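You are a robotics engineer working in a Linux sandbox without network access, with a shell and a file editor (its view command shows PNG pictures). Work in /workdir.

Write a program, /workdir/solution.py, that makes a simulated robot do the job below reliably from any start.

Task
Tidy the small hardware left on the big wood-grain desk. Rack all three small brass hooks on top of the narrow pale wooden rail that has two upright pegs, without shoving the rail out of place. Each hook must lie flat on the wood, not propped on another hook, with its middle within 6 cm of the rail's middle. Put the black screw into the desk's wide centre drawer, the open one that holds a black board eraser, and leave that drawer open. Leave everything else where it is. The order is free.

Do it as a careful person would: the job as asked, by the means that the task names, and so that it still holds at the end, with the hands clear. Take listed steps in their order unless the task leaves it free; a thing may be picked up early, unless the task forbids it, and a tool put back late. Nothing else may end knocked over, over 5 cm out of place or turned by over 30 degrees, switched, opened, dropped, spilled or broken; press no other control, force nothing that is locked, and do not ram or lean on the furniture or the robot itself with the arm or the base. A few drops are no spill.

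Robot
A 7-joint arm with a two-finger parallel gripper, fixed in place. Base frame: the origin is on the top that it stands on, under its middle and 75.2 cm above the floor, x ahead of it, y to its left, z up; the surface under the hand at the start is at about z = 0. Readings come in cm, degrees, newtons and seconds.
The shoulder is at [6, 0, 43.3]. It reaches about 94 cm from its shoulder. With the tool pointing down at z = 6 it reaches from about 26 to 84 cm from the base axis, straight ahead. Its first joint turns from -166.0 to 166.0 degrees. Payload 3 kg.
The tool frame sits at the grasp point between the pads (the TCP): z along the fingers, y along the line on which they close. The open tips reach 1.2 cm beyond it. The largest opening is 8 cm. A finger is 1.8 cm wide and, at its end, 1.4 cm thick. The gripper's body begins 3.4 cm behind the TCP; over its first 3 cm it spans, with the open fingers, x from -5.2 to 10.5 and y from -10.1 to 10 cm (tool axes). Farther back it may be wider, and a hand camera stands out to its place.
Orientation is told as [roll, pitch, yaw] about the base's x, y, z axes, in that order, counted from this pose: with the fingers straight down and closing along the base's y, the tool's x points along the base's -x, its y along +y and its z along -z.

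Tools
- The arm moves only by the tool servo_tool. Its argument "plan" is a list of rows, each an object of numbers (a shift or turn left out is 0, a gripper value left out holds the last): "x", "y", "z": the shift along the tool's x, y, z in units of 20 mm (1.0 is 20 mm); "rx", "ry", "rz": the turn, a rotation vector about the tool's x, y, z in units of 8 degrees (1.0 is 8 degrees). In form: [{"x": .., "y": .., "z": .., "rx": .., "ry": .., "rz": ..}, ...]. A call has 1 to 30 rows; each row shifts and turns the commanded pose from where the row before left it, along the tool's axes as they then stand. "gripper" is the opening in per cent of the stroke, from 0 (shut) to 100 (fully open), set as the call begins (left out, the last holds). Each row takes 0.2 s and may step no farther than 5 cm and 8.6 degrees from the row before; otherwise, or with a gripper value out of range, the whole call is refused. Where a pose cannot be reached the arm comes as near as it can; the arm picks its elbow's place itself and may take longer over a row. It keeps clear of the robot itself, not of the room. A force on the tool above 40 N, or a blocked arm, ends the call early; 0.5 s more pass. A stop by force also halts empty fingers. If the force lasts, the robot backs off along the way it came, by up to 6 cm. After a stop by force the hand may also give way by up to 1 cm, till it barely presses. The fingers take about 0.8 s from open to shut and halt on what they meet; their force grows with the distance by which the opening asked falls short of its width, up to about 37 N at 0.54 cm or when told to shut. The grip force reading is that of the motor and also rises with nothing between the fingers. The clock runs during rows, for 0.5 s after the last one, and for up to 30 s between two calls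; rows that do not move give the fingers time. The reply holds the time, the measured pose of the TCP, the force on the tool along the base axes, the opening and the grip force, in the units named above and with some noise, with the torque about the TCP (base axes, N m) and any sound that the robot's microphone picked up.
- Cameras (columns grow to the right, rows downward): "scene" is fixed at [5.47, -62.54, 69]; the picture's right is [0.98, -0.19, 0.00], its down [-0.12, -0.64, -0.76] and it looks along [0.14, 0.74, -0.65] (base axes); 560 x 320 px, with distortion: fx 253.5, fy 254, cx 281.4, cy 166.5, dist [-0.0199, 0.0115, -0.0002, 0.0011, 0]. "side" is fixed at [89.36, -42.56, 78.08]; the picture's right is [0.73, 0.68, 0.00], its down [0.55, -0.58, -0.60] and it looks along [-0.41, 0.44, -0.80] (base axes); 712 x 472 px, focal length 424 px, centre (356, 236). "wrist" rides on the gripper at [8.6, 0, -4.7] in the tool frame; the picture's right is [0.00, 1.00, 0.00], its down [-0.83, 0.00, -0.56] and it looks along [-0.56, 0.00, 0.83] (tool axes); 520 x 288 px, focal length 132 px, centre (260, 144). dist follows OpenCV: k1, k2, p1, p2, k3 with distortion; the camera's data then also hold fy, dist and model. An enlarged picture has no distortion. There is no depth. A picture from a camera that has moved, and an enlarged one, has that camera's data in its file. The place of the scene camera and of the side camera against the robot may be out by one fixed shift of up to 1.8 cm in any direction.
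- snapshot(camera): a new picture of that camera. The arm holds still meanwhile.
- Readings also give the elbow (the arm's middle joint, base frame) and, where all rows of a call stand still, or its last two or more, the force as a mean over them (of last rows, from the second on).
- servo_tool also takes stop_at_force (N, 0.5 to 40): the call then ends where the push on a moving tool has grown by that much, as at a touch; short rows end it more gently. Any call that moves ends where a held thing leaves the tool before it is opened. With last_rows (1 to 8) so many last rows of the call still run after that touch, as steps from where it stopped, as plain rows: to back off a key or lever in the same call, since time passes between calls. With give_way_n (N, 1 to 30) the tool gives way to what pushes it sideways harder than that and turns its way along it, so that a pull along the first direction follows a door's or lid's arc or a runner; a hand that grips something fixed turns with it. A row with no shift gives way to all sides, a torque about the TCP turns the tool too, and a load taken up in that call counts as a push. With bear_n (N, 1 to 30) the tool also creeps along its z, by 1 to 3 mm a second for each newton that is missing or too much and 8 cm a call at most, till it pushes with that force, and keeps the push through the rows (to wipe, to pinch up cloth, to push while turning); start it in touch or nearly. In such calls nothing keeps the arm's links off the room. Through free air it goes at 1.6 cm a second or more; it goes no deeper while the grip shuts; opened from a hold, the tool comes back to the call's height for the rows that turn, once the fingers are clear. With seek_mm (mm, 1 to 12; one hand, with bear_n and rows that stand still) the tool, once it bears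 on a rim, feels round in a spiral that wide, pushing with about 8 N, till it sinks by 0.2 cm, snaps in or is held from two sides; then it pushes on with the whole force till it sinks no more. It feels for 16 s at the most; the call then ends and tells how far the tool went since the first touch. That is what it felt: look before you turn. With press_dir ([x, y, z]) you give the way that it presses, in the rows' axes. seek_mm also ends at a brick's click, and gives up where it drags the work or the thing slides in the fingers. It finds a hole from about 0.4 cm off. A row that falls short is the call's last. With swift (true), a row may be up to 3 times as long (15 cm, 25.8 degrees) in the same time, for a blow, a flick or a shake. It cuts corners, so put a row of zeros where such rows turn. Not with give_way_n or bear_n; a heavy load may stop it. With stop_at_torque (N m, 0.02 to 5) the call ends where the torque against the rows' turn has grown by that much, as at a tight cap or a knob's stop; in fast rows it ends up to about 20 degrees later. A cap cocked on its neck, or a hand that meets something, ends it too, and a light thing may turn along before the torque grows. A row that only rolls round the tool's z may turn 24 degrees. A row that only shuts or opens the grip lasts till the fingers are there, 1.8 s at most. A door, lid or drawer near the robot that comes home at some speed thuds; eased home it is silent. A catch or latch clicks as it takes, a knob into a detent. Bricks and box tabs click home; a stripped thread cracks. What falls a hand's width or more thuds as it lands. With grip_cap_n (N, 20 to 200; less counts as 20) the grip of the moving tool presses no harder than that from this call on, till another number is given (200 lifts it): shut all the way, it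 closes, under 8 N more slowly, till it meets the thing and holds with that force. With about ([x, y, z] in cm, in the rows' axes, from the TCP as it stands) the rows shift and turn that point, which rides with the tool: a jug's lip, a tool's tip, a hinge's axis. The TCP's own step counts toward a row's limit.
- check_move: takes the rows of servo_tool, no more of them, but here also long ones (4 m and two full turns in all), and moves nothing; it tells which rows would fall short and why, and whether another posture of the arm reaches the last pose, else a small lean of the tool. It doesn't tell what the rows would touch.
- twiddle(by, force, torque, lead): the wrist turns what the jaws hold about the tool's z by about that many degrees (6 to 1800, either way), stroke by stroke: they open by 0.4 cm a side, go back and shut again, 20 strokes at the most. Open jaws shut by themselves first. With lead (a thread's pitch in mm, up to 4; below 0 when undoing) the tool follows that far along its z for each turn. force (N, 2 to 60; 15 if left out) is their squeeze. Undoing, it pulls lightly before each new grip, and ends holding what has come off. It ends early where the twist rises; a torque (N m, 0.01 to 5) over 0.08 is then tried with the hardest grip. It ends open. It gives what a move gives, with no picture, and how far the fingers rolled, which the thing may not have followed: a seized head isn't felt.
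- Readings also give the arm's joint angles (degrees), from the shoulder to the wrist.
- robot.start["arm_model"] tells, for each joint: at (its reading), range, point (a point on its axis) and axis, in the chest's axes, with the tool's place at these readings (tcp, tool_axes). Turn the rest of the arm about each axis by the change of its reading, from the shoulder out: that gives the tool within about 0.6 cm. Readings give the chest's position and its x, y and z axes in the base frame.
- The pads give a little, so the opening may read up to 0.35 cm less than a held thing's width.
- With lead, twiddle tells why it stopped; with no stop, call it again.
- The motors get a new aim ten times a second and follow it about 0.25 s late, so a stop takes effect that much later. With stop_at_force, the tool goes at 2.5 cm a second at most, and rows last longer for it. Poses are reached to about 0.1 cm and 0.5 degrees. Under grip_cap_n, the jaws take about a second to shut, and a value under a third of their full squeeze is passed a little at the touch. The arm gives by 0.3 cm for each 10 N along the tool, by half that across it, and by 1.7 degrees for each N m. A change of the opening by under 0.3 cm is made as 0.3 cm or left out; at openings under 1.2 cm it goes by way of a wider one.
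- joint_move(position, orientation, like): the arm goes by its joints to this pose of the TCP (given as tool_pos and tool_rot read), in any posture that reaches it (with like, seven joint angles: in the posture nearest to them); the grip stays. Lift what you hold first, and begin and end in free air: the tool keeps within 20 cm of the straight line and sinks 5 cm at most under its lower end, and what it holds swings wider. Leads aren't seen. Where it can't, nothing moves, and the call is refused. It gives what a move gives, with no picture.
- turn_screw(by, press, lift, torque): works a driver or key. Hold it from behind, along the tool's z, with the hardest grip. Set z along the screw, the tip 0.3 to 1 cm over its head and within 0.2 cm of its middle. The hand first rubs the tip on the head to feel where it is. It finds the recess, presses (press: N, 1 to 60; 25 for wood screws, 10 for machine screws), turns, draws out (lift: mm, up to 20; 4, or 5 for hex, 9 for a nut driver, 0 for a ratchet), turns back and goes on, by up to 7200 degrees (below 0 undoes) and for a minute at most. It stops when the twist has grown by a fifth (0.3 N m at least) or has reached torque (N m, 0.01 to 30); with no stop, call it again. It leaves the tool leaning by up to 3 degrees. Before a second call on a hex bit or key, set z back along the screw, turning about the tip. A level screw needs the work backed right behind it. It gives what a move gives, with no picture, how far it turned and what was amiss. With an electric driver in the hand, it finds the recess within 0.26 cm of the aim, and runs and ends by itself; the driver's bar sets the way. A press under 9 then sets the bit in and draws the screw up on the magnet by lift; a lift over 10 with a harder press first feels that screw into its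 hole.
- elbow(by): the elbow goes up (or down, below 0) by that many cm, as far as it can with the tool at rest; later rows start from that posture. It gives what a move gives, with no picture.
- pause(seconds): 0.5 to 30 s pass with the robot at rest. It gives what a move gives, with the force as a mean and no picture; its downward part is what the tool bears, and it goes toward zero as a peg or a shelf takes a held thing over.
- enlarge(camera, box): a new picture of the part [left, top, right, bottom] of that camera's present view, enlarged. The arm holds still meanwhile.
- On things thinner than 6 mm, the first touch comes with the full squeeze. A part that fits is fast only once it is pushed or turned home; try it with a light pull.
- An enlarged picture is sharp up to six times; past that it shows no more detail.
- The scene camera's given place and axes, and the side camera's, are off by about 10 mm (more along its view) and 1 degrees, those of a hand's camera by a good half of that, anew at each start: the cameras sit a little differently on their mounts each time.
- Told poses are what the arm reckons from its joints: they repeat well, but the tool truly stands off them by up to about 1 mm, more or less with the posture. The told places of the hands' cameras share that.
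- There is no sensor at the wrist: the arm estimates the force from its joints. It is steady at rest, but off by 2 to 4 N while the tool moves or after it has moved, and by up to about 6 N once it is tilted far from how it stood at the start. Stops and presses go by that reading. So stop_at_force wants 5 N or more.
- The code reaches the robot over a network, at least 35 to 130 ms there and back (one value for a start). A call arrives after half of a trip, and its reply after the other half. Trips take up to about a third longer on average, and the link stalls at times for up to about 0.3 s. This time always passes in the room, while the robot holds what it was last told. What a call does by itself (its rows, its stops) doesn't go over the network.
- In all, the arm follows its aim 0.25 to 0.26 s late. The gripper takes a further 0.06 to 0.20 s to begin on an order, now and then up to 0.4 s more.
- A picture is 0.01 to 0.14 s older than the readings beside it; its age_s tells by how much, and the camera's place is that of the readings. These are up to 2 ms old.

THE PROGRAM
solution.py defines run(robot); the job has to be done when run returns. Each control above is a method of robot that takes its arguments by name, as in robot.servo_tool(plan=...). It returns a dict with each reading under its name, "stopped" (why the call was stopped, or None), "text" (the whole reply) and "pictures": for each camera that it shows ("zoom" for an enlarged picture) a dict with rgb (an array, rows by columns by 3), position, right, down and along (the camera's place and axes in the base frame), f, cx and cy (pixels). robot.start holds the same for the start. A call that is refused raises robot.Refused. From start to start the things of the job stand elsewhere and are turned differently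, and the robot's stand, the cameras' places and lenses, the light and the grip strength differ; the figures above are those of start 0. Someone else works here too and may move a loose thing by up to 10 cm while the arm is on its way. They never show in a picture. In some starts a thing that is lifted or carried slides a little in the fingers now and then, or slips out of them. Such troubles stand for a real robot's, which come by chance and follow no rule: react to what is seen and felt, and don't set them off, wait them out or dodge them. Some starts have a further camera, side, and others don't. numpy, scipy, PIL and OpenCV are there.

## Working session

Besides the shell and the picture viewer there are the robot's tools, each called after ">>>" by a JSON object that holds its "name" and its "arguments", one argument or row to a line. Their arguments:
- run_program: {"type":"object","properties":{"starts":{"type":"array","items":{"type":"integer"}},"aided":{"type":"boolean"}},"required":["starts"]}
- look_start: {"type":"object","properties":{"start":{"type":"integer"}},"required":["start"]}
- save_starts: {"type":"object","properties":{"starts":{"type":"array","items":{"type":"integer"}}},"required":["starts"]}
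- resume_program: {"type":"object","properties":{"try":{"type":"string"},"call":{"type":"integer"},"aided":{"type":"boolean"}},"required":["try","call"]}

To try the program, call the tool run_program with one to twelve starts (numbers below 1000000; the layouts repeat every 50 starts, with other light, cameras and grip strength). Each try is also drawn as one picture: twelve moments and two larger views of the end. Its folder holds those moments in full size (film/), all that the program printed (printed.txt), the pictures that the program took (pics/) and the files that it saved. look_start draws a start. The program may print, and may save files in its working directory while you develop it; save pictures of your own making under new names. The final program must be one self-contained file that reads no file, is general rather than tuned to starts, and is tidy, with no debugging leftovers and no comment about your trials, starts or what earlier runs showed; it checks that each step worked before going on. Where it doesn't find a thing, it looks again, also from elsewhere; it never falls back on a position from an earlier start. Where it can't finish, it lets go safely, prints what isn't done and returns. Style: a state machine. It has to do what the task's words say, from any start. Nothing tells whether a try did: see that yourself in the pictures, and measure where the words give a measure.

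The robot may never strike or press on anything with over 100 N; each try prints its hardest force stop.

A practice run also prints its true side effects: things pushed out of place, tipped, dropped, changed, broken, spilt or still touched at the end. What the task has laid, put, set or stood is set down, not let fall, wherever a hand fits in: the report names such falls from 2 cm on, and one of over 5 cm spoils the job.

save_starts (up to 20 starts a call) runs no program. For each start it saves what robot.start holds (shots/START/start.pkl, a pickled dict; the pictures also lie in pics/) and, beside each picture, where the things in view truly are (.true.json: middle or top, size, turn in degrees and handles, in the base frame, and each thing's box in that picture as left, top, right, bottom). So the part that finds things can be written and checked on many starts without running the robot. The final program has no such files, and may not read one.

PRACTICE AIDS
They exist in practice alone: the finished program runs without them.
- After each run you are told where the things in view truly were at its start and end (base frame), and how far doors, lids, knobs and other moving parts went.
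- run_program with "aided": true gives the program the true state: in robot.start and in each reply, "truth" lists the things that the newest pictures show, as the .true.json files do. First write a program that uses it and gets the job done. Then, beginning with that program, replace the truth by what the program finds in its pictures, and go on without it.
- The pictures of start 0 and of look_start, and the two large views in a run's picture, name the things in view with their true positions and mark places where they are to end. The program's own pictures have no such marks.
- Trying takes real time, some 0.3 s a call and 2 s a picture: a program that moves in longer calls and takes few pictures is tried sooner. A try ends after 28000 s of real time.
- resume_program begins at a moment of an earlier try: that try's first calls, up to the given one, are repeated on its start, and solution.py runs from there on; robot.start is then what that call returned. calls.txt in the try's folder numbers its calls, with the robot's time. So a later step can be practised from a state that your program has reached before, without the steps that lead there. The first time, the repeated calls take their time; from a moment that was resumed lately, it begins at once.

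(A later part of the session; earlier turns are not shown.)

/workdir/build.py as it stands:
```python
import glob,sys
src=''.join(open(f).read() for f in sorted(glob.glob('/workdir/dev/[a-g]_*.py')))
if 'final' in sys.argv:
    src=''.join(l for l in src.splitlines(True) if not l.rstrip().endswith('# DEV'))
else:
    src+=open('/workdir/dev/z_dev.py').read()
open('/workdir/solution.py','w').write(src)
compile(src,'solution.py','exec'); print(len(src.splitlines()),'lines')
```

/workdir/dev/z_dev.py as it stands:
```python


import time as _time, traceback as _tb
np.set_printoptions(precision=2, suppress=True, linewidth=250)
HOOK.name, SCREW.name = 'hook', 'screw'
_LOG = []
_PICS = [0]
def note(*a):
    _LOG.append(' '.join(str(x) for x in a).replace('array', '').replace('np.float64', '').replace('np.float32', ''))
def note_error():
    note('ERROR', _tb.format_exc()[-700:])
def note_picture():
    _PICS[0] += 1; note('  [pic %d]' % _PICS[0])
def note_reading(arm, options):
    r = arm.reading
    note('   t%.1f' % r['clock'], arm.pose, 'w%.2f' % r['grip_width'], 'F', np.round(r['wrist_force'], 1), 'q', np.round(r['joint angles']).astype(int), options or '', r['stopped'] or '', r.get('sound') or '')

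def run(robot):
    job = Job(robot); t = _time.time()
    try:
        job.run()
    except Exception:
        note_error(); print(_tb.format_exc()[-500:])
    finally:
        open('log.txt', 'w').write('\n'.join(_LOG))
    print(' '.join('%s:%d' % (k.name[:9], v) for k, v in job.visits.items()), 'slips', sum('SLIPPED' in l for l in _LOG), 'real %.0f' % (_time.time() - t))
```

>>> {"name": "run_program", "arguments": {
  "starts": [150,151,152,155,157,159,160,163,165,169,172,188]
}}

```text
start 150: the program ran to its end; ended at 242 s after 143 calls; force stops 0; side effects: none; picture: runs/021_start150/film.png
truly, at the start (base frame, cm): cup hook middle [41.3, 1.8, 0.2], turned 161.0 degrees; dowel rail middle [55.7, 10.2, 1.5], turned 103.0 degrees; cup hook middle [43.5, 9.3, 0.2], turned 141.0 degrees; cup hook middle [50.5, 41.6, 0.2], turned 11.0 degrees; cabinet screw middle [35.1, 12.6, 0.5], turned -72.0 degrees; center drawer top [65.0, 0.0, -8.7], turned 90.0 degrees; right rail dowel middle [53.9, 18.0, 3.6], slid to 0.0 (shut 0.0, open 1.2); left rail dowel middle [57.5, 2.4, 3.6], slid to 0.0 (shut 0.0, open 1.2); AAA battery middle [38.0, -8.9, 0.5], turned 90.0 degrees; center drawer middle [62.7, 0.0, -8.2], slid to 24.0 (shut 0.0, open 30.0); board eraser middle [67.0, -14.0, -7.2], turned 98.0 degrees
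truly, at the end (base frame, cm): cup hook middle [55.0, 13.7, 3.2], turned 13.0 degrees; dowel rail middle [55.7, 10.2, 1.5], turned 103.0 degrees; cup hook middle [56.6, 6.8, 3.2], turned 13.0 degrees; cup hook middle [55.8, 10.2, 3.2], turned 13.0 degrees; cabinet screw middle [67.6, 2.5, -8.2], turned 0.0 degrees; center drawer top [65.0, 0.0, -8.7], turned 90.0 degrees; left rail dowel middle [57.5, 2.4, 3.6], slid to 0.0 (shut 0.0, open 1.2); center drawer middle [62.7, 0.0, -8.2], slid to 24.0 (shut 0.0, open 30.0); board eraser middle [67.0, -14.0, -7.2], turned 98.0 degrees; right rail dowel middle [53.9, 18.0, 3.6], slid to 0.0 (shut 0.0, open 1.2)
truly, parts that move: right rail dowel slides from 0 (shut) to 12 (open) mm: 0 at the start, 0 to 0 on the way, 0 at the end; left rail dowel slides from 0 (shut) to 12 (open) mm: 0 at the start, 0 to 0 on the way, 0 at the end; center drawer slides from 0 (shut) to 300 (open) mm: 240 at the start, 240 to 240 on the way, 240 at the end; right top drawer slides from 0 (shut) to 380 (open) mm: 98 at the start, 98 to 98 on the way, 98 at the end; right middle drawer slides from 0 (shut) to 380 (open) mm: 165 at the start, 165 to 165 on the way, 165 at the end
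Done: three hooks on the rail, the screw in the drawer.
FIND_DRAW:1 SURVEY:1 CHOOSE:7 LOCATE:4 PICK:4 STOW:1 CHECK_DRA:2 CHECK_RAI:4 RACK:3 slips 0 real 486

start 151: the program ran to its end; ended at 241 s after 146 calls; force stops 0; side effects: none; picture: runs/021_start151/film.png
truly, at the start (base frame, cm): cup hook middle [50.3, 12.6, 0.2], turned -23.0 degrees; dowel rail middle [32.0, 27.6, 1.5], turned 101.0 degrees; cup hook middle [44.0, 42.1, 0.2], turned -95.0 degrees; cup hook middle [38.2, 60.3, 0.2], turned -175.0 degrees; cabinet screw middle [27.0, 62.8, 0.5], turned -89.0 degrees; center drawer top [60.0, 35.0, -8.7], turned 90.0 degrees; right rail dowel middle [30.5, 35.5, 3.6], slid to 0.0 (shut 0.0, open 1.2); left rail dowel middle [33.5, 19.7, 3.6], slid to 0.0 (shut 0.0, open 1.2)
truly, at the end (base frame, cm): cup hook middle [31.1, 31.0, 3.2], turned -169.0 degrees; dowel rail middle [32.0, 27.6, 1.5], turned 101.0 degrees; cup hook middle [32.5, 24.1, 3.2], turned -169.0 degrees; cup hook middle [31.9, 27.6, 3.2], turned -170.0 degrees; cabinet screw middle [62.4, 34.9, -8.3], turned 1.0 degrees; center drawer top [60.0, 35.0, -8.7], turned 90.0 degrees; center drawer middle [57.7, 35.0, -8.2], slid to 24.0 (shut 0.0, open 30.0); AAA battery middle [45.1, 13.0, 0.5], turned 90.0 degrees; board eraser middle [62.0, 21.0, -7.2], turned 98.0 degrees; right rail dowel middle [30.5, 35.5, 3.6], slid to 0.0 (shut 0.0, open 1.2); left rail dowel middle [33.5, 19.7, 3.6], slid to 0.0 (shut 0.0, open 1.2)
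truly, parts that move: right rail dowel slides from 0 (shut) to 12 (open) mm: 0 at the start, 0 to 0 on the way, 0 at the end; left rail dowel slides from 0 (shut) to 12 (open) mm: 0 at the start, 0 to 0 on the way, 0 at the end; center drawer slides from 0 (shut) to 300 (open) mm: 240 at the start, 240 to 240 on the way, 240 at the end; right top drawer slides from 0 (shut) to 380 (open) mm: 98 at the start, 98 to 98 on the way, 98 at the end; right middle drawer slides from 0 (shut) to 380 (open) mm: 165 at the start, 165 to 165 on the way, 165 at the end; left top drawer slides from 0 (shut) to 380 (open) mm: 78 at the start, 78 to 78 on the way, 78 at the end; left middle drawer slides from 0 (shut) to 380 (open) mm: 170 at the start, 170 to 170 on the way, 170 at the end
Done: three hooks on the rail, the screw in the drawer.
FIND_DRAW:1 SURVEY:1 CHOOSE:7 LOCATE:4 PICK:4 STOW:1 CHECK_DRA:2 CHECK_RAI:4 RACK:3 slips 0 real 495

start 152: the program ran to its end; ended at 244 s after 145 calls; force stops 0; side effects: none; picture: runs/021_start152/film.png
truly, at the start (base frame, cm): cup hook middle [40.3, 1.5, 0.2], turned 3.0 degrees; dowel rail middle [24.0, 40.1, 1.5], turned 93.0 degrees; cup hook middle [41.4, 27.6, 0.2], turned -41.0 degrees; cup hook middle [52.6, 18.6, 0.2], turned 72.0 degrees; cabinet screw middle [58.3, 57.3, 0.5], turned -99.0 degrees; center drawer top [53.0, 3.5, -8.7], turned 45.0 degrees; left rail dowel middle [24.3, 32.1, 3.6], slid to 0.0 (shut 0.0, open 1.2); AAA battery middle [26.4, 15.1, 0.5], turned 45.0 degrees; center drawer middle [51.4, 5.2, -8.2], slid to 24.0 (shut 0.0, open 30.0); right rail dowel middle [23.6, 48.1, 3.6], slid to 0.0 (shut 0.0, open 1.2)
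truly, at the end (base frame, cm): cup hook middle [23.9, 43.7, 3.2], turned 3.0 degrees; dowel rail middle [24.0, 40.1, 1.5], turned 93.0 degrees; cup hook middle [24.1, 40.1, 3.2], turned 2.0 degrees; cup hook middle [24.3, 36.6, 3.2], turned 2.0 degrees; cabinet screw middle [55.0, 1.4, -8.2], turned -45.0 degrees; center drawer top [53.0, 3.5, -8.7], turned 45.0 degrees; center drawer middle [51.4, 5.2, -8.2], slid to 24.0 (shut 0.0, open 30.0); board eraser middle [44.5, -7.8, -7.2], turned 53.0 degrees
truly, parts that move: left rail dowel slides from 0 (shut) to 12 (open) mm: 0 at the start, 0 to 0 on the way, 0 at the end; center drawer slides from 0 (shut) to 300 (open) mm: 240 at the start, 240 to 240 on the way, 240 at the end; right rail dowel slides from 0 (shut) to 12 (open) mm: 0 at the start, 0 to 0 on the way, 0 at the end; right top drawer slides from 0 (shut) to 380 (open) mm: 98 at the start, 98 to 98 on the way, 98 at the end
Done: three hooks on the rail, the screw in the drawer.
FIND_DRAW:1 SURVEY:1 CHOOSE:7 LOCATE:4 PICK:4 STOW:1 CHECK_DRA:2 CHECK_RAI:4 RACK:3 slips 0 real 483

start 155: the program ran to its end; ended at 240 s after 148 calls; force stops 0; side effects: none; picture: runs/021_start155/film.png
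truly, at the start (base frame, cm): cup hook middle [53.7, 14.2, 0.2], turned 126.0 degrees; dowel rail middle [39.1, 28.8, 1.5], turned 48.0 degrees; cup hook middle [44.5, 46.2, 0.2], turned 71.0 degrees; cup hook middle [53.2, 61.2, 0.2], turned 3.0 degrees; cabinet screw middle [31.3, 56.0, 0.5], turned -14.0 degrees; center drawer top [65.0, 30.0, -8.7], turned 90.0 degrees; left rail dowel middle [33.8, 22.8, 3.6], slid to 0.0 (shut 0.0, open 1.2); right rail dowel middle [44.4, 34.8, 3.6], slid to 0.0 (shut 0.0, open 1.2)
truly, at the end (base frame, cm): cup hook middle [34.5, 26.6, 3.2], turned 139.0 degrees; dowel rail middle [34.5, 26.7, 1.5], turned 49.0 degrees; cup hook middle [32.3, 24.1, 3.2], turned 139.0 degrees; cup hook middle [36.7, 29.1, 3.2], turned 139.0 degrees; cabinet screw middle [67.7, 29.6, -8.2], turned 0.0 degrees; center drawer top [65.0, 30.0, -8.7], turned 90.0 degrees; right rail dowel middle [39.8, 32.7, 3.6], slid to 0.0 (shut 0.0, open 1.2); center drawer middle [62.7, 30.0, -8.2], slid to 24.0 (shut 0.0, open 30.0); board eraser middle [67.0, 16.0, -7.2], turned 98.0 degrees; AAA battery middle [48.3, 8.0, 0.5], turned 90.0 degrees; left rail dowel middle [29.3, 20.7, 3.6], slid to 0.0 (shut 0.0, open 1.2)
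truly, parts that move: left rail dowel slides from 0 (shut) to 12 (open) mm: 0 at the start, 0 to 0 on the way, 0 at the end; right rail dowel slides from 0 (shut) to 12 (open) mm: 0 at the start, 0 to 0 on the way, 0 at the end; center drawer slides from 0 (shut) to 300 (open) mm: 240 at the start, 240 to 240 on the way, 240 at the end; right top drawer slides from 0 (shut) to 380 (open) mm: 98 at the start, 98 to 98 on the way, 98 at the end; left top drawer slides from 0 (shut) to 380 (open) mm: 78 at the start, 78 to 78 on the way, 78 at the end; right middle drawer slides from 0 (shut) to 380 (open) mm: 165 at the start, 165 to 165 on the way, 165 at the end
Done: three hooks on the rail, the screw in the drawer.
FIND_DRAW:1 SURVEY:1 CHOOSE:7 LOCATE:4 PICK:4 STOW:1 CHECK_DRA:2 CHECK_RAI:4 RACK:3 slips 0 real 493

start 157: the program ran to its end; ended at 264 s after 148 calls; force stops 0; side effects: none; picture: runs/021_start157/film.png
truly, at the start (base frame, cm): cup hook middle [83.5, -10.0, 0.2], turned -2.0 degrees; dowel rail middle [54.5, -29.7, 1.5], turned -172.0 degrees; cup hook middle [55.9, -15.8, 0.2], turned -109.0 degrees; cup hook middle [28.8, -22.1, 0.2], turned 92.0 degrees; cabinet screw middle [36.0, 7.7, 0.5], turned -47.0 degrees; center drawer top [55.0, 25.0, -8.7], turned -180.0 degrees; center drawer middle [55.0, 22.7, -8.2], slid to 24.0 (shut 0.0, open 30.0); board eraser middle [69.0, 27.0, -7.2], turned -172.0 degrees
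truly, at the end (base frame, cm): cup hook middle [57.7, -29.4, 3.2], turned -82.0 degrees; dowel rail middle [54.5, -29.7, 1.5], turned -172.0 degrees; cup hook middle [51.1, -30.2, 3.2], turned -82.0 degrees; cup hook middle [54.5, -29.5, 3.2], turned -82.0 degrees; cabinet screw middle [55.5, 33.3, -8.2], turned -90.0 degrees; center drawer top [55.0, 25.0, -8.7], turned -180.0 degrees; board eraser middle [69.0, 27.0, -7.2], turned -172.0 degrees; center drawer middle [55.0, 22.7, -8.2], slid to 24.0 (shut 0.0, open 30.0)
truly, parts that move: center drawer slides from 0 (shut) to 300 (open) mm: 240 at the start, 240 to 240 on the way, 240 at the end; left rail dowel slides from 0 (shut) to 12 (open) mm: 0 at the start, 0 to 0 on the way, 0 at the end; right rail dowel slides from 0 (shut) to 12 (open) mm: 0 at the start, 0 to 0 on the way, 0 at the end; right top drawer slides from 0 (shut) to 380 (open) mm: 98 at the start, 98 to 98 on the way, 98 at the end; left top drawer slides from 0 (shut) to 380 (open) mm: 78 at the start, 78 to 78 on the way, 78 at the end
Done: three hooks on the rail, the screw in the drawer.
FIND_DRAW:1 SURVEY:1 CHOOSE:7 LOCATE:4 PICK:4 STOW:1 CHECK_DRA:2 CHECK_RAI:4 RACK:3 slips 0 real 515

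start 159: the program ran to its end; ended at 265 s after 146 calls; force stops 0; side effects: none; picture: runs/021_start159/film.png
truly, at the start (base frame, cm): cup hook middle [54.4, 58.8, 0.2], turned -1.0 degrees; dowel rail middle [72.1, 6.7, 1.5], turned 99.0 degrees; cup hook middle [52.0, 26.6, 0.2], turned 170.0 degrees; cup hook middle [43.3, 16.6, 0.2], turned 154.0 degrees; cabinet screw middle [51.6, 10.5, 0.5], turned 119.0 degrees; center drawer top [28.3, 56.6, -8.7], turned -135.0 degrees; left rail dowel middle [73.3, -1.2, 3.6], slid to 0.0 (shut 0.0, open 1.2); right rail dowel middle [70.8, 14.6, 3.6], slid to 0.0 (shut 0.0, open 1.2)
truly, at the end (base frame, cm): cup hook middle [72.6, 3.7, 3.2], turned -171.0 degrees; dowel rail middle [72.1, 6.7, 1.5], turned 99.0 degrees; cup hook middle [71.4, 10.2, 3.2], turned -171.0 degrees; cup hook middle [72.0, 7.0, 3.2], turned -170.0 degrees; cabinet screw middle [27.2, 58.5, -8.2], turned -44.0 degrees; center drawer top [28.3, 56.6, -8.7], turned -135.0 degrees; board eraser middle [36.8, 67.9, -7.2], turned -127.0 degrees; center drawer middle [29.9, 54.9, -8.2], slid to 24.0 (shut 0.0, open 30.0)
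truly, parts that move: left rail dowel slides from 0 (shut) to 12 (open) mm: 0 at the start, 0 to 0 on the way, 0 at the end; right rail dowel slides from 0 (shut) to 12 (open) mm: 0 at the start, 0 to 0 on the way, 0 at the end; center drawer slides from 0 (shut) to 300 (open) mm: 240 at the start, 240 to 240 on the way, 240 at the end; right top drawer slides from 0 (shut) to 380 (open) mm: 98 at the start, 98 to 98 on the way, 98 at the end; left top drawer slides from 0 (shut) to 380 (open) mm: 78 at the start, 78 to 78 on the way, 78 at the end
Done: three hooks on the rail, the screw in the drawer.
FIND_DRAW:1 SURVEY:1 CHOOSE:7 LOCATE:4 PICK:4 STOW:1 CHECK_DRA:2 CHECK_RAI:4 RACK:3 slips 0 real 525

start 160: the program ran to its end; ended at 261 s after 151 calls; force stops 0; side effects: none; picture: runs/021_start160/film.png
truly, at the start (base frame, cm): cup hook middle [28.9, 10.9, 0.2], turned -180.0 degrees; dowel rail middle [21.7, 27.9, 1.5], turned 64.0 degrees; cup hook middle [33.3, 34.5, 0.2], turned -36.0 degrees; cup hook middle [37.7, 58.9, 0.2], turned 62.0 degrees; cabinet screw middle [43.2, 68.6, 0.5], turned 65.0 degrees; center drawer top [60.0, 15.0, -8.7], turned 90.0 degrees; center drawer middle [57.7, 15.0, -8.2], slid to 24.0 (shut 0.0, open 30.0); AAA battery middle [33.0, 5.0, 0.5], turned 90.0 degrees; right rail dowel middle [25.2, 35.1, 3.6], slid to 0.0 (shut 0.0, open 1.2); board eraser middle [62.0, 1.0, -7.2], turned 98.0 degrees; left rail dowel middle [18.2, 20.7, 3.6], slid to 0.0 (shut 0.0, open 1.2)
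truly, at the end (base frame, cm): cup hook middle [22.2, 28.7, 3.2], turned 154.0 degrees; dowel rail middle [21.7, 27.9, 1.5], turned 64.0 degrees; cup hook middle [20.7, 25.9, 3.2], turned 154.0 degrees; cup hook middle [23.7, 31.6, 3.2], turned 154.0 degrees; cabinet screw middle [61.6, 20.9, -8.3], turned 180.0 degrees; center drawer top [60.0, 15.0, -8.7], turned 90.0 degrees; right rail dowel middle [25.2, 35.1, 3.6], slid to 0.0 (shut 0.0, open 1.2); left rail dowel middle [18.2, 20.7, 3.6], slid to 0.0 (shut 0.0, open 1.2); AAA battery middle [33.0, 5.0, 0.5], turned 90.0 degrees
truly, parts that move: center drawer slides from 0 (shut) to 300 (open) mm: 240 at the start, 240 to 240 on the way, 240 at the end; right rail dowel slides from 0 (shut) to 12 (open) mm: 0 at the start, 0 to 0 on the way, 0 at the end; left rail dowel slides from 0 (shut) to 12 (open) mm: 0 at the start, 0 to 0 on the way, 0 at the end; right top drawer slides from 0 (shut) to 380 (open) mm: 98 at the start, 98 to 98 on the way, 98 at the end; right middle drawer slides from 0 (shut) to 380 (open) mm: 165 at the start, 165 to 165 on the way, 165 at the end
Done: three hooks on the rail, the screw in the drawer.
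FIND_DRAW:1 SURVEY:1 CHOOSE:7 LOCATE:5 SEARCH:1 PICK:4 RACK:3 CHECK_RAI:4 STOW:1 CHECK_DRA:1 slips 0 real 528

start 163: the program ran to its end; ended at 228 s after 142 calls; force stops 0; side effects: none; picture: runs/021_start163/film.png
truly, at the start (base frame, cm): cup hook middle [53.8, 21.4, 0.2], turned 105.0 degrees; dowel rail middle [34.6, 36.0, 1.5], turned 179.0 degrees; cup hook middle [52.1, 29.1, 0.2], turned 144.0 degrees; cup hook middle [19.9, 53.4, 0.2], turned -92.0 degrees; cabinet screw middle [31.7, 69.9, 0.5], turned -116.0 degrees; center drawer top [65.0, 30.0, -8.7], turned 90.0 degrees; left rail dowel middle [42.6, 35.9, 3.6], slid to 0.0 (shut 0.0, open 1.2); right rail dowel middle [26.6, 36.1, 3.6], slid to 0.0 (shut 0.0, open 1.2); center drawer middle [62.7, 30.0, -8.2], slid to 24.0 (shut 0.0, open 30.0); AAA battery middle [23.5, 8.0, 0.5], turned 90.0 degrees; board eraser middle [67.0, 16.0, -7.2], turned 98.0 degrees
truly, at the end (base frame, cm): cup hook middle [34.5, 36.0, 3.2], turned 89.0 degrees; dowel rail middle [34.6, 36.0, 1.5], turned 179.0 degrees; cup hook middle [38.0, 35.9, 3.2], turned 89.0 degrees; cup hook middle [31.1, 36.0, 3.2], turned -91.0 degrees; cabinet screw middle [67.9, 29.5, -8.2], turned 1.0 degrees; center drawer top [65.0, 30.0, -8.7], turned 90.0 degrees; left rail dowel middle [42.6, 35.9, 3.6], slid to 0.0 (shut 0.0, open 1.2); center drawer middle [62.7, 30.0, -8.2], slid to 24.0 (shut 0.0, open 30.0); board eraser middle [67.0, 16.0, -7.2], turned 98.0 degrees; right rail dowel middle [26.6, 36.1, 3.6], slid to 0.0 (shut 0.0, open 1.2)
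truly, parts that move: left rail dowel slides from 0 (shut) to 12 (open) mm: 0 at the start, 0 to 0 on the way, 0 at the end; right rail dowel slides from 0 (shut) to 12 (open) mm: 0 at the start, 0 to 0 on the way, 0 at the end; center drawer slides from 0 (shut) to 300 (open) mm: 240 at the start, 240 to 240 on the way, 240 at the end; right top drawer slides from 0 (shut) to 380 (open) mm: 98 at the start, 98 to 98 on the way, 98 at the end; right middle drawer slides from 0 (shut) to 380 (open) mm: 165 at the start, 165 to 165 on the way, 165 at the end
Done: three hooks on the rail, the screw in the drawer.
FIND_DRAW:1 SURVEY:1 CHOOSE:7 LOCATE:4 PICK:4 STOW:1 CHECK_DRA:2 CHECK_RAI:4 RACK:3 slips 0 real 448

start 165: the program ran to its end; ended at 229 s after 141 calls; force stops 0; side effects: none; picture: runs/021_start165/film.png
truly, at the start (base frame, cm): cup hook middle [72.7, 30.0, 0.2], turned 104.0 degrees; dowel rail middle [38.2, 4.8, 1.5], turned 174.0 degrees; cup hook middle [43.9, 12.7, 0.2], turned 43.0 degrees; cup hook middle [21.8, 43.5, 0.2], turned -35.0 degrees; cabinet screw middle [8.0, 43.9, 0.5], turned 72.0 degrees; center drawer top [40.0, 65.0, -8.7], turned 180.0 degrees; right top drawer middle [-13.5, 46.2, -10.3], slid to 9.8 (shut 0.0, open 38.0)
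truly, at the end (base frame, cm): cup hook middle [38.2, 4.9, 3.2], turned 84.0 degrees; dowel rail middle [38.2, 4.8, 1.5], turned 174.0 degrees; cup hook middle [34.8, 5.2, 3.2], turned 84.0 degrees; cup hook middle [41.8, 4.5, 3.2], turned -96.0 degrees; cabinet screw middle [28.5, 67.1, -8.2], turned -90.0 degrees; center drawer top [40.0, 65.0, -8.7], turned 180.0 degrees; center drawer middle [40.0, 62.7, -8.2], slid to 24.0 (shut 0.0, open 30.0); board eraser middle [54.0, 67.0, -7.2], turned -172.0 degrees
truly, parts that move: right top drawer slides from 0 (shut) to 380 (open) mm: 98 at the start, 98 to 98 on the way, 98 at the end; center drawer slides from 0 (shut) to 300 (open) mm: 240 at the start, 240 to 240 on the way, 240 at the end; left rail dowel slides from 0 (shut) to 12 (open) mm: 0 at the start, 0 to 0 on the way, 0 at the end; right rail dowel slides from 0 (shut) to 12 (open) mm: 0 at the start, 0 to 0 on the way, 0 at the end; left top drawer slides from 0 (shut) to 380 (open) mm: 78 at the start, 78 to 78 on the way, 78 at the end
Done: three hooks on the rail, the screw in the drawer.
FIND_DRAW:1 SURVEY:1 CHOOSE:7 LOCATE:4 PICK:4 STOW:1 CHECK_DRA:2 CHECK_RAI:4 RACK:3 slips 0 real 453

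start 169: the program ran to its end; ended at 223 s after 138 calls; force stops 0; side effects: none; picture: runs/021_start169/film.png
truly, at the start (base frame, cm): cup hook middle [88.6, 11.9, 0.2], turned 20.0 degrees; dowel rail middle [65.9, -14.7, 1.5], turned 115.0 degrees; cup hook middle [58.3, 3.2, 0.2], turned 115.0 degrees; cup hook middle [39.1, -5.0, 0.2], turned 117.0 degrees; cabinet screw middle [48.8, -9.4, 0.5], turned -97.0 degrees; center drawer top [55.0, 25.0, -8.7], turned -180.0 degrees; center drawer middle [55.0, 22.7, -8.2], slid to 24.0 (shut 0.0, open 30.0)
truly, at the end (base frame, cm): cup hook middle [66.0, -14.8, 3.2], turned -155.0 degrees; dowel rail middle [65.9, -14.7, 1.5], turned 115.0 degrees; cup hook middle [64.5, -11.9, 3.2], turned -155.0 degrees; cup hook middle [67.6, -17.8, 3.2], turned 25.0 degrees; cabinet screw middle [55.7, 31.8, -8.2], turned -90.0 degrees; center drawer top [55.0, 25.0, -8.7], turned -180.0 degrees; board eraser middle [69.0, 27.0, -7.2], turned -172.0 degrees; center drawer middle [55.0, 22.7, -8.2], slid to 24.0 (shut 0.0, open 30.0)
truly, parts that move: center drawer slides from 0 (shut) to 300 (open) mm: 240 at the start, 240 to 240 on the way, 240 at the end; right rail dowel slides from 0 (shut) to 12 (open) mm: 0 at the start, 0 to 0 on the way, 0 at the end; left rail dowel slides from 0 (shut) to 12 (open) mm: 0 at the start, 0 to 0 on the way, 0 at the end; left top drawer slides from 0 (shut) to 380 (open) mm: 78 at the start, 78 to 78 on the way, 78 at the end; right top drawer slides from 0 (shut) to 380 (open) mm: 98 at the start, 98 to 98 on the way, 98 at the end; left middle drawer slides from 0 (shut) to 380 (open) mm: 170 at the start, 170 to 170 on the way, 170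 at the end
Done: three hooks on the rail, the screw in the drawer.
FIND_DRAW:1 SURVEY:1 CHOOSE:7 LOCATE:4 PICK:4 STOW:1 CHECK_DRA:2 CHECK_RAI:4 RACK:3 slips 0 real 437

start 172: the program ran to its end; ended at 278 s after 172 calls; force stops 0; side effects: none; picture: runs/021_start172/film.png
truly, at the start (base frame, cm): cup hook middle [51.6, 5.0, 0.2], turned 70.0 degrees; dowel rail middle [40.3, -6.9, 1.5], turned -100.0 degrees; cup hook middle [48.5, 0.0, 0.2], turned 0.0 degrees; cabinet screw middle [26.4, -19.2, 0.5], turned -164.0 degrees; center drawer top [60.0, 20.0, -8.7], turned -180.0 degrees; right rail dowel middle [38.9, -14.8, 3.6], slid to 0.0 (shut 0.0, open 1.2); left rail dowel middle [41.7, 1.0, 3.6], slid to 0.0 (shut 0.0, open 1.2); AAA battery middle [70.4, -7.0, 0.5], turned -180.0 degrees
truly, at the end (base frame, cm): cup hook middle [39.6, 0.5, 3.2], turned -10.0 degrees; dowel rail middle [39.5, 0.8, 1.5], turned -100.0 degrees; cup hook middle [38.9, -2.7, 3.2], turned -10.0 degrees; cabinet screw middle [60.7, 22.5, -8.3], turned 90.0 degrees; center drawer top [60.0, 20.0, -8.7], turned -180.0 degrees; board eraser middle [74.0, 22.0, -7.2], turned -172.0 degrees; center drawer middle [60.0, 17.7, -8.2], slid to 24.0 (shut 0.0, open 30.0)
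truly, parts that move: right rail dowel slides from 0 (shut) to 12 (open) mm: 0 at the start, 0 to 0 on the way, 0 at the end; left rail dowel slides from 0 (shut) to 12 (open) mm: 0 at the start, 0 to 0 on the way, 0 at the end; center drawer slides from 0 (shut) to 300 (open) mm: 240 at the start, 240 to 240 on the way, 240 at the end; right top drawer slides from 0 (shut) to 380 (open) mm: 98 at the start, 98 to 98 on the way, 98 at the end; right middle drawer slides from 0 (shut) to 380 (open) mm: 165 at the start, 165 to 165 on the way, 165 at the end
Done: three hooks on the rail, the screw in the drawer.
FIND_DRAW:1 SURVEY:1 CHOOSE:9 LOCATE:5 PICK:5 STOW:2 SEARCH:1 CHECK_RAI:5 CHECK_DRA:2 RACK:3 slips 1 real 557

start 188: the program ran to its end; ended at 249 s after 148 calls; force stops 1, the hardest at 40 N; side effects: none; picture: runs/021_start188/film.png
truly, at the start (base frame, cm): cup hook middle [32.0, -20.0, 0.2], turned 163.0 degrees; dowel rail middle [27.8, 0.7, 1.5], turned 159.0 degrees; cup hook middle [44.6, 0.7, 0.2], turned -115.0 degrees; cup hook middle [47.3, 27.8, 0.2], turned -110.0 degrees; cabinet screw middle [44.2, 36.3, 0.5], turned -19.0 degrees; center drawer top [65.0, -20.0, -8.7], turned 90.0 degrees; AAA battery middle [38.0, -23.3, 0.5], turned 90.0 degrees; left rail dowel middle [35.3, -2.1, 3.6], slid to 0.0 (shut 0.0, open 1.2); center drawer middle [62.7, -20.0, -8.2], slid to 24.0 (shut 0.0, open 30.0); board eraser middle [67.0, -34.0, -7.2], turned 98.0 degrees; right rail dowel middle [20.3, 3.5, 3.6], slid to 0.0 (shut 0.0, open 1.2)
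truly, at the end (base frame, cm): cup hook middle [28.8, 0.5, 3.2], turned -111.0 degrees; dowel rail middle [27.8, 0.7, 1.5], turned 159.0 degrees; cup hook middle [25.9, 1.5, 3.2], turned -111.0 degrees; cup hook middle [31.5, -0.6, 3.2], turned -111.0 degrees; cabinet screw middle [67.7, -20.2, -8.2], turned 0.0 degrees; center drawer top [65.0, -20.0, -8.7], turned 90.0 degrees; center drawer middle [62.7, -20.0, -8.2], slid to 24.0 (shut 0.0, open 30.0); board eraser middle [67.0, -34.0, -7.2], turned 98.0 degrees
truly, parts that move: left rail dowel slides from 0 (shut) to 12 (open) mm: 0 at the start, 0 to 0 on the way, 0 at the end; center drawer slides from 0 (shut) to 300 (open) mm: 240 at the start, 240 to 240 on the way, 240 at the end; right rail dowel slides from 0 (shut) to 12 (open) mm: 0 at the start, 0 to 0 on the way, 0 at the end; right top drawer slides from 0 (shut) to 380 (open) mm: 98 at the start, 98 to 98 on the way, 98 at the end; right middle drawer slides from 0 (shut) to 380 (open) mm: 165 at the start, 165 to 165 on the way, 165 at the end
Done: three hooks on the rail, the screw in the drawer.
FIND_DRAW:1 SURVEY:1 CHOOSE:7 LOCATE:4 PICK:4 STOW:1 CHECK_DRA:2 CHECK_RAI:4 RACK:3 slips 0 real 494
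```

```bash
cd /workdir && python build.py final && wc -l solution.py && grep -n "open(\|note\|DEV" solution.py | head; python -c "import ast;ast.parse(open('solution.py').read());print('ok')"
```

```text
1646 lines
1646 solution.py
ok
```

```bash
cd /workdir && sed -n 1,420p solution.py
```

```text
"""Rack three brass hooks on the peg rail and put the black screw into the open drawer.

Lengths are in cm and angles in degrees, in the base frame; the desk top is z = 0.
A tool pose is the vector [x, y, z, yaw, lean_x, lean_y]: the hand camera looks toward yaw,
and the fingers lean from straight down toward (lean_x, lean_y).
"""
import contextlib
import functools
import heapq
import itertools
from collections import Counter
from dataclasses import dataclass, replace
from enum import Enum, auto

import cv2
import numpy as np
from scipy import ndimage, optimize
from scipy.spatial.transform import Rotation

# ---------------------------------------------------------------------------- geometry

TOOL_DOWN = np.diag([-1.0, 1.0, -1.0])
SHOULDER = np.array([6.0, 0.0, 43.3])


def unit(angle):
    """The horizontal unit vector(s) at this angle."""
    a = np.radians(angle)
    return np.stack([np.cos(a), np.sin(a)], axis=-1)


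def angle_of(v):
    v = np.asarray(v)
    return np.degrees(np.arctan2(v[..., 1], v[..., 0]))


def wrap(angle, low=-180.0, period=360.0):
    return (angle - low) % period + low


def turned(points, angle):
    """Plane points turned about the origin."""
    c, s = unit(angle)
    return np.asarray(points, float) @ np.array([[c, s], [-s, c]])


def at_height(points, z):
    points = np.asarray(points, float)
    return np.concatenate([points, np.broadcast_to(z, points.shape[:-1])[..., None]], axis=-1)


def distances(first, second):
    """From each of the first points (rows) to each of the second (columns)."""
    return np.linalg.norm(first[:, None] - second[None], axis=-1)


def radius(p):
    """Distance from the arm's first axis."""
    return np.linalg.norm(np.asarray(p)[..., :2] - SHOULDER[:2], axis=-1)


def azimuth(p):
    return angle_of(np.asarray(p)[..., :2] - SHOULDER[:2])


def within_radii(p, low, high):
    return SHOULDER[:2] + unit(azimuth(p)) * np.clip(radius(p), low, high)


def spin_of(pose):
    """The tool's yaw against the arm's direction, which the last joint has to supply."""
    return wrap(pose[..., 3] - azimuth(pose), -135.0)


def alike(first, second):
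    """Whether two poses are much the same."""
    return (np.linalg.norm(first[:3] - second[:3]) < 0.8 and abs(wrap(first[3] - second[3])) < 8
            and np.linalg.norm(first[4:] - second[4:]) < 4)


def make_pose(xy, z, yaw, pitch=0.0):
    """A pose whose fingers lean by pitch toward yaw, so that they close along a level line."""
    return np.array([xy[0], xy[1], z, yaw, *(pitch * unit(yaw))])


def axes_of(pose):
    """The tool's axes, as matrix columns, for one pose or many."""
    pose = np.asarray(pose, float)
    zero = np.zeros(pose.shape[:-1])
    lean = Rotation.from_rotvec(np.stack([pose[..., 5], -pose[..., 4], zero], -1), degrees=True)
    yaw = Rotation.from_rotvec(np.stack([zero, zero, pose[..., 3]], -1), degrees=True)
    return (lean * yaw).as_matrix() @ TOOL_DOWN


def pose_from(position, axes):
    fingers = axes[:, 2]
    lean = unit(angle_of(fingers)) * np.degrees(np.arccos(np.clip(-fingers[2], -1, 1)))
    upright = Rotation.from_rotvec([-lean[1], lean[0], 0], degrees=True).as_matrix() @ axes
    return np.array([*position, angle_of(-upright[:, 0]), *lean])


# ---------------------------------------------------------------------------- the hand and its camera

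LENS = np.array([8.6, 0.0, -4.7])
LENS_AXES = np.array([[0.0, -0.829, -0.559], [1.0, 0.0, 0.0], [0.0, -0.559, 0.829]])
TIP = 1.25          # how far the fingertips reach beyond the tool's point
PAD_HALF = 0.9      # half a finger's width
FULL_OPENING = 8.0
HAND_BOXES = [      # (low corner, high corner) in tool axes
    ((-3.2, -10.3, -10.2), (3.2, 10.3, -3.4)),      # body
    ((-5.3, -2.0, -8.5), (0.0, 2.0, -3.4)),         # block behind the fingers
    ((0.0, -2.2, -9.5), (11.2, 2.2, -3.6)),         # camera on its stalk
    ((-5.0, -10.0, -20.0), (5.0, 5.0, -10.2)),      # wrist
]
HELD_BOX = ((-3.2, -1.2, 0.3), (3.2, 1.2, 1.7))     # room for a part between the fingertips


def finger_boxes(opening):
    gap = opening / 2
    boxes = []
    for half, thick, low, high in ((PAD_HALF, 1.45, -0.7, TIP), (1.0, 2.0, -2.1, -0.7), (1.1, 2.7, -3.4, -2.1)):
        boxes.append(((-half, gap, low), (half, gap + thick, high)))
        boxes.append(((-half, -gap - thick, low), (half, -gap, high)))
    return boxes


def corners(box):
    return np.array(list(itertools.product(*zip(*box))))


def lens_pose(xy, z, yaw, pitch):
    """The tool pose that puts the camera at this place."""
    pose = make_pose(xy, z, yaw, pitch)
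    pose[:3] -= axes_of(pose) @ LENS
    return pose


class Mount:
    """How the camera truly sits against its told place: a shift and a turn in its own axes."""

    def __init__(self):
        self.error = np.zeros(6)

    def correct(self, position, axes, error=None):
        error = self.error if error is None else error
        return position + axes @ error[:3], axes @ Rotation.from_rotvec(error[3:], degrees=True).as_matrix()


class Grid:
    """A level raster of places: rows run along its own x, columns along its own y."""

    def __init__(self, centre, half, cell, angle=0.0):
        self.centre, self.cell, self.angle = np.asarray(centre[:2], float), cell, angle
        self.middle = np.round(np.broadcast_to(half, 2) / cell).astype(int)
        self.shape = tuple(2 * self.middle + 1)

    def place(self, index):
        return self.centre + turned((np.asarray(index) - self.middle) * self.cell, self.angle)

    def index(self, xy):
        return turned(np.asarray(xy)[..., :2] - self.centre, -self.angle) / self.cell + self.middle

    def places(self):
        return self.place(np.moveaxis(np.indices(self.shape), 0, -1))


class View:
    """One picture of the hand camera, with the geometry to measure in it."""

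    def __init__(self, picture, mount, opening=FULL_OPENING, holding=False):
        self.rgb = np.ascontiguousarray(picture["rgb"])
        self.f = picture["f"]
        self.centre = np.array([picture["cx"], picture["cy"]]) - 0.5
        self.told = (np.array(picture["position"], float),
                     np.column_stack([picture[k] for k in ("right", "down", "along")]))
        self.mount = mount
        self.hand = finger_boxes(opening) + HAND_BOXES[:1] + [HELD_BOX] * holding
        self.tool_axes = self.told[1] @ LENS_AXES.T
        self.tool_position = self.told[0] - self.tool_axes @ LENS

    @property
    def position(self):
        return self.mount.correct(*self.told)[0]

    def pixels(self, points):
        position, axes = self.mount.correct(*self.told)
        local = (points - position) @ axes
        return self.centre + self.f * local[..., :2] / np.maximum(local[..., 2:], 1e-2)

    def on_plane(self, pixels, z, error=None):
        position, axes = self.mount.correct(*self.told, error)
        rays = at_height((pixels - self.centre) / self.f, 1.0) @ axes.T
        return (position + rays * ((z - position[2]) / rays[..., 2:]))[..., :2]

    def unblocked(self, margin):
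        """The pixels that the hand, grown by a margin, leaves free."""
        mask = np.full(self.rgb.shape[:2], 255, np.uint8)
        for low, high in self.hand:
            box = corners((np.array(low) - margin, np.array(high) + margin))
            outline = self.pixels(self.tool_position + box @ self.tool_axes.T)
            cv2.fillConvexPoly(mask, cv2.convexHull(np.clip(outline, -2e4, 2e4).astype(np.int32)), 0)
        return mask

    def sample(self, points, margin=0.5):
        """The colours seen at a 2-D array of points, and which of the points are in sight."""
        where = np.clip(self.pixels(points), -99, 9999).astype(np.float32)
        colour = cv2.remap(self.rgb, where, None, cv2.INTER_LINEAR, borderMode=cv2.BORDER_REPLICATE)
        seen = cv2.remap(self.unblocked(margin), where, None, cv2.INTER_LINEAR) == 255
        return colour.astype(np.float32), seen

    def from_above(self, grid, z, slant=62.0):
        """The level plane at z as if seen from straight above."""
        places, position = grid.places(), self.position
        colour, seen = self.sample(at_height(places, z))
        near = np.linalg.norm(places - position[:2], axis=-1) < (position[2] - z) * np.tan(np.radians(slant))
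        return colour, seen & near

    def footprint(self, z, slant=62.0):
        """The middle and the half size of the part of the plane at z that the picture shows."""
        height, width = self.rgb.shape[:2]
        border = np.array(list(itertools.product(np.linspace(0, width, 9), np.linspace(0, height, 9))))
        position, axes = self.mount.correct(*self.told)
        rays = at_height((border - self.centre) / self.f, 1.0) @ axes.T
        drop = np.maximum(-rays[:, 2:], np.linalg.norm(rays[:, :2], axis=1, keepdims=True) / np.tan(np.radians(slant)))
        places = position[:2] + rays[:, :2] / drop * (position[2] - z)
        return (places.max(0) + places.min(0)) / 2, (places.max(0) - places.min(0)) / 2


def blur(image, sigma):
    return cv2.GaussianBlur(image, (0, 0), sigma)


def brightness(colour):
    return np.log(colour.mean(axis=-1) + 6.0)


def yellowness(colour):
    return np.log((colour[..., 0] + colour[..., 1] + 16.0) / (2 * colour[..., 2] + 16.0))


def redness(colour):
    return np.log((colour[..., 0] + 8.0) / (colour[..., 1] + 8.0))


def grain_ties(views, slack):
    """Marks of the desk's grain that two views share: (view, view, pixels in one, pixels in the other)."""
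    grid = Grid((35.0, 0.0), (75.0, 100.0), 0.3)
    patch, search = 10, int(slack / grid.cell) + 1
    edge = patch + search
    maps = []
    for view in views:
        colour, seen = view.from_above(grid, 0.0, slant=55.0)
        light = brightness(colour)
        desk_like = (yellowness(blur(colour, 1.5)) < 0.55) & (blur(light, 4.0) > 4.0)
        usable = cv2.erode((seen & desk_like).astype(np.uint8), np.ones((2 * patch + 1,) * 2, np.uint8))
        usable[:edge], usable[-edge:], usable[:, :edge], usable[:, -edge:] = 0, 0, 0, 0
        maps.append((blur(light, 0.9) - blur(light, 4.0), usable))
    ties = []
    for i, j in itertools.combinations(range(len(views)), 2):
        (first, first_usable), (second, second_usable) = maps[i], maps[j]
        shared = first_usable & second_usable
        marks = cv2.goodFeaturesToTrack(first, 40, 0.1, 12, mask=shared, blockSize=9) if shared.any() else None
        pairs = []
        for c, r in [] if marks is None else marks[:, 0].astype(int):
            score = cv2.matchTemplate(second[r - edge:r + edge + 1, c - edge:c + edge + 1],
                                      first[r - patch:r + patch + 1, c - patch:c + patch + 1], cv2.TM_CCOEFF_NORMED)
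            a, b = np.unravel_index(score.argmax(), score.shape)
            if score[a, b] < 0.75 or min(a, b) == 0 or max(a, b) == 2 * search:
                continue
            near = score[a - 1:a + 2, b - 1:b + 2].astype(float)
            slope = np.array([near[2, 1] - near[0, 1], near[1, 2] - near[1, 0]]) / 2
            cross = (near[2, 2] + near[0, 0] - near[0, 2] - near[2, 0]) / 4
            curve = np.array([[near[2, 1] + near[0, 1] - 2 * near[1, 1], cross],
                              [cross, near[1, 2] + near[1, 0] - 2 * near[1, 1]]])
            if np.linalg.eigvalsh(curve)[1] < -0.01:
                pairs.append([(r, c), np.array([r + a, c + b]) - search - np.linalg.solve(curve, slope)])
        if pairs:
            places = at_height(grid.place(np.array(pairs)), 0.0)
            ties.append((views[i], views[j], views[i].pixels(places[:, 0]), views[j].pixels(places[:, 1])))
    return ties


def calibrate(mount, views):
    """Set the mount so that all views agree on where the desk's grain lies; returns how many ties do."""
    agreeing = 0
    for slack, scales in ((4.0, (1.0, 0.3)), (1.2, (0.1,))):
        ties = grain_ties(views, slack)
        if not ties:
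            break

        def misfit(error):
            gaps = [a.on_plane(pa, 0.0, error) - b.on_plane(pb, 0.0, error) for a, b, pa, pb in ties]
            return np.concatenate([np.concatenate(gaps).ravel(), 0.05 * error])

        for scale in scales:
            fit = optimize.least_squares(misfit, mount.error, loss="cauchy", f_scale=scale)
            mount.error = fit.x
        agreeing = int((np.linalg.norm(fit.fun[:-6].reshape(-1, 2), axis=1) < 0.25).sum())
    return agreeing




# ---------------------------------------------------------------------------- the small parts

def disc(diameter, cell):
    size = int(diameter / cell) | 1
    return cv2.getStructuringElement(cv2.MORPH_ELLIPSE, (size, size))


def brass_evidence(colour, cell):
    """From 0 to 1: how much each place looks like a thin line yellower than its ground, highlights included."""
    tint = cv2.morphologyEx(yellowness(blur(colour, 0.04 / cell)), cv2.MORPH_CLOSE, disc(0.35, cell))
    return np.clip((cv2.morphologyEx(tint, cv2.MORPH_TOPHAT, disc(1.0, cell)) - 0.03) / 0.17, 0, 1)


def line_evidence(colour, cell):
    """From 0 to 1: how much each place stands out of smooth yellow wood whose grain runs along the rows."""
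    ground = cv2.medianBlur(colour.astype(np.uint8), int(1.1 / cell) | 1).astype(np.float32)
    colour, grain = blur(colour, 0.04 / cell), np.ones((int(4.5 / cell) | 1, 1), np.uint8)
    contrast, tint = (cv2.morphologyEx(image, cv2.MORPH_CLOSE, disc(0.35, cell))
                      for image in (np.abs(np.log((colour + 8) / (ground + 8))).max(axis=-1), yellowness(colour)))
    tint = np.minimum(*(cv2.morphologyEx(tint, cv2.MORPH_TOPHAT, kernel) for kernel in (grain, disc(1.0, cell))))
    return np.clip((cv2.morphologyEx(contrast, cv2.MORPH_TOPHAT, grain) + 0.5 * tint - 0.08) / 0.17, 0, 1)


def black_evidence(colour, cell):
    """From 0 to 1: how much each place looks like a thin black line."""
    colour = blur(colour, 0.06 / cell)
    ridge = cv2.morphologyEx(brightness(colour), cv2.MORPH_BLACKHAT, disc(1.5, cell))
    return np.clip((ridge - 0.35) / 0.55, 0, 1) * (yellowness(colour) > -0.45)


@dataclass
class Grasp:
    point: tuple    # between the pads, in the part's frame
    closing: float  # the direction in which they close
    width: float
    cost: float
    skew: float = 0.0   # the hand comes down turned by this much, and the closing pads swing the part into line


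class Shape:
    """A part that lies flat, as a wire of some thickness along a line in its own frame."""

    def __init__(self, line, thickness, evidence, hands, faint, sure, grasps):
        self.thickness, self.hands, self.grasps = thickness, hands, grasps
        self.evidence = evidence                # on the desk's top, and on the paler woods
        self.faint, self.sure = faint, sure     # the scores that merit a closer look, and that settle it
        line = np.array(line, float)
        run = np.concatenate([[0], np.cumsum(np.linalg.norm(np.diff(line, axis=0), axis=1))])
        steps = np.linspace(0, run[-1], 36)
        self.wire = np.column_stack([np.interp(steps, run, line[:, k]) for k in (0, 1)])
        around = Grid((0, 0), 3.6, 0.12).places().reshape(-1, 2)
        gap = distances(around, self.wire).min(axis=1) - thickness / 2
        self.flanks = around[(gap > 0.25) & (gap < 0.5)]

    def span(self, grasp):
        """The least opening at which the fingers come down clear of the part."""
        across, along = turned(self.wire - grasp.point, -grasp.closing - grasp.skew).T
        return 2 * np.abs(across[np.abs(along) < PAD_HALF + 0.25]).max() + self.thickness

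    def template(self, cell, yaw, hand):
        grid = Grid((0, 0), 3.6, cell)
        weights = np.zeros(grid.shape, np.float32)
        for points, sign in ((self.wire, 1.0), (self.flanks, -1.0)):
            index = np.round(grid.index(turned(points * (1, hand), yaw))).astype(int)
            np.add.at(weights, tuple(index.T), sign / len(points))
        return weights


HOOK = Shape(
    line=[(-1.95, 0), (0.02, 0), (0.12, 0.46), (0.57, 0.83), (1.2, 0.83), (1.66, 0.49), (1.78, -0.08),
          (1.56, -0.64), (1.0, -0.88)],
    thickness=0.35, evidence=(brass_evidence, line_evidence), hands=(1, -1), faint=0.4, sure=0.7,
    grasps=[Grasp((-1.3, 0), 90, 0.35, 0.0), Grasp((-1.7, 0), 90, 0.35, 2.0),
            *(Grasp((-1.4, 0), 90, 0.35, 2.0 + abs(skew) / 8, skew) for skew in (-55, -40, -20, 20, 40, 55)),
            *(Grasp(tuple((0.9, 0) + off * unit(closing - 90)), closing, 2.05 - 0.3 * off, 8.0 + 7 * off)
              for closing in range(70, 131, 10) for off in (0, 0.3, 0.55)),
            *(Grasp((-0.05, y), turn, 4.0, 10.0 + abs(turn) / 3 + 6 * abs(y))
              for y in (-0.4, 0, 0.4) for turn in (-20, -10, 0, 10, 20))])
SCREW = Shape(
    line=[(-2.3, 0), (2.3, 0)], thickness=0.6, evidence=(black_evidence,) * 2, hands=(1,), faint=0.56, sure=0.8,
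    grasps=[*(Grasp((x, 0), 90, 0.85, 1.4 * x ** 2 + abs(skew) / 8, skew)
              for x in (-1.6, -1.0, 0, 1.0, 1.6) for skew in (-60, -40, -20, 0, 20, 40, 60)),
            *(Grasp((0, y), turn, 5.05, 4.0 + abs(turn) / 5 + 4 * abs(y))
              for y in (-0.6, 0, 0.6) for turn in (-12, 0, 12))])


@dataclass(eq=False)
class Part:
    shape: Shape
    xy: np.ndarray
    yaw: float
    hand: int       # -1 for a part lying on its other side
    level: float    # the height of what it lies on
    score: float = 1.0

    def place(self, points):
        return self.xy + turned(np.asarray(points, float) * (1, self.hand), self.yaw)

    @property
    def wire(self):
        return self.place(self.shape.wire)


def find_parts(view, shape, grid, zone, level):
    """What may be parts of this shape within a zone of the grid, best first."""
    colour, seen = view.from_above(grid, level + shape.thickness / 2)
    evidence = (shape.evidence[level != 0](colour, grid.cell) * (seen & zone)).astype(np.float32)
    smooth = blur(evidence, 0.16 / grid.cell)
    trials = list(itertools.product(np.arange(0, 360 if len(shape.hands) > 1 else 180, 7.5), shape.hands))
    best, which = np.full(grid.shape, -1, np.float32), np.zeros(grid.shape, int)
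    for k, (yaw, hand) in enumerate(trials):
        score = cv2.filter2D(smooth, -1, shape.template(grid.cell, yaw, hand), borderType=cv2.BORDER_CONSTANT)
        which[score > best] = k
        best = np.maximum(best, score)

    def match(image, xy, yaw, hand):
        wire, flanks = (ndimage.map_coordinates(image, grid.index(xy + turned(points * (1, hand), yaw)).T, order=1)
```

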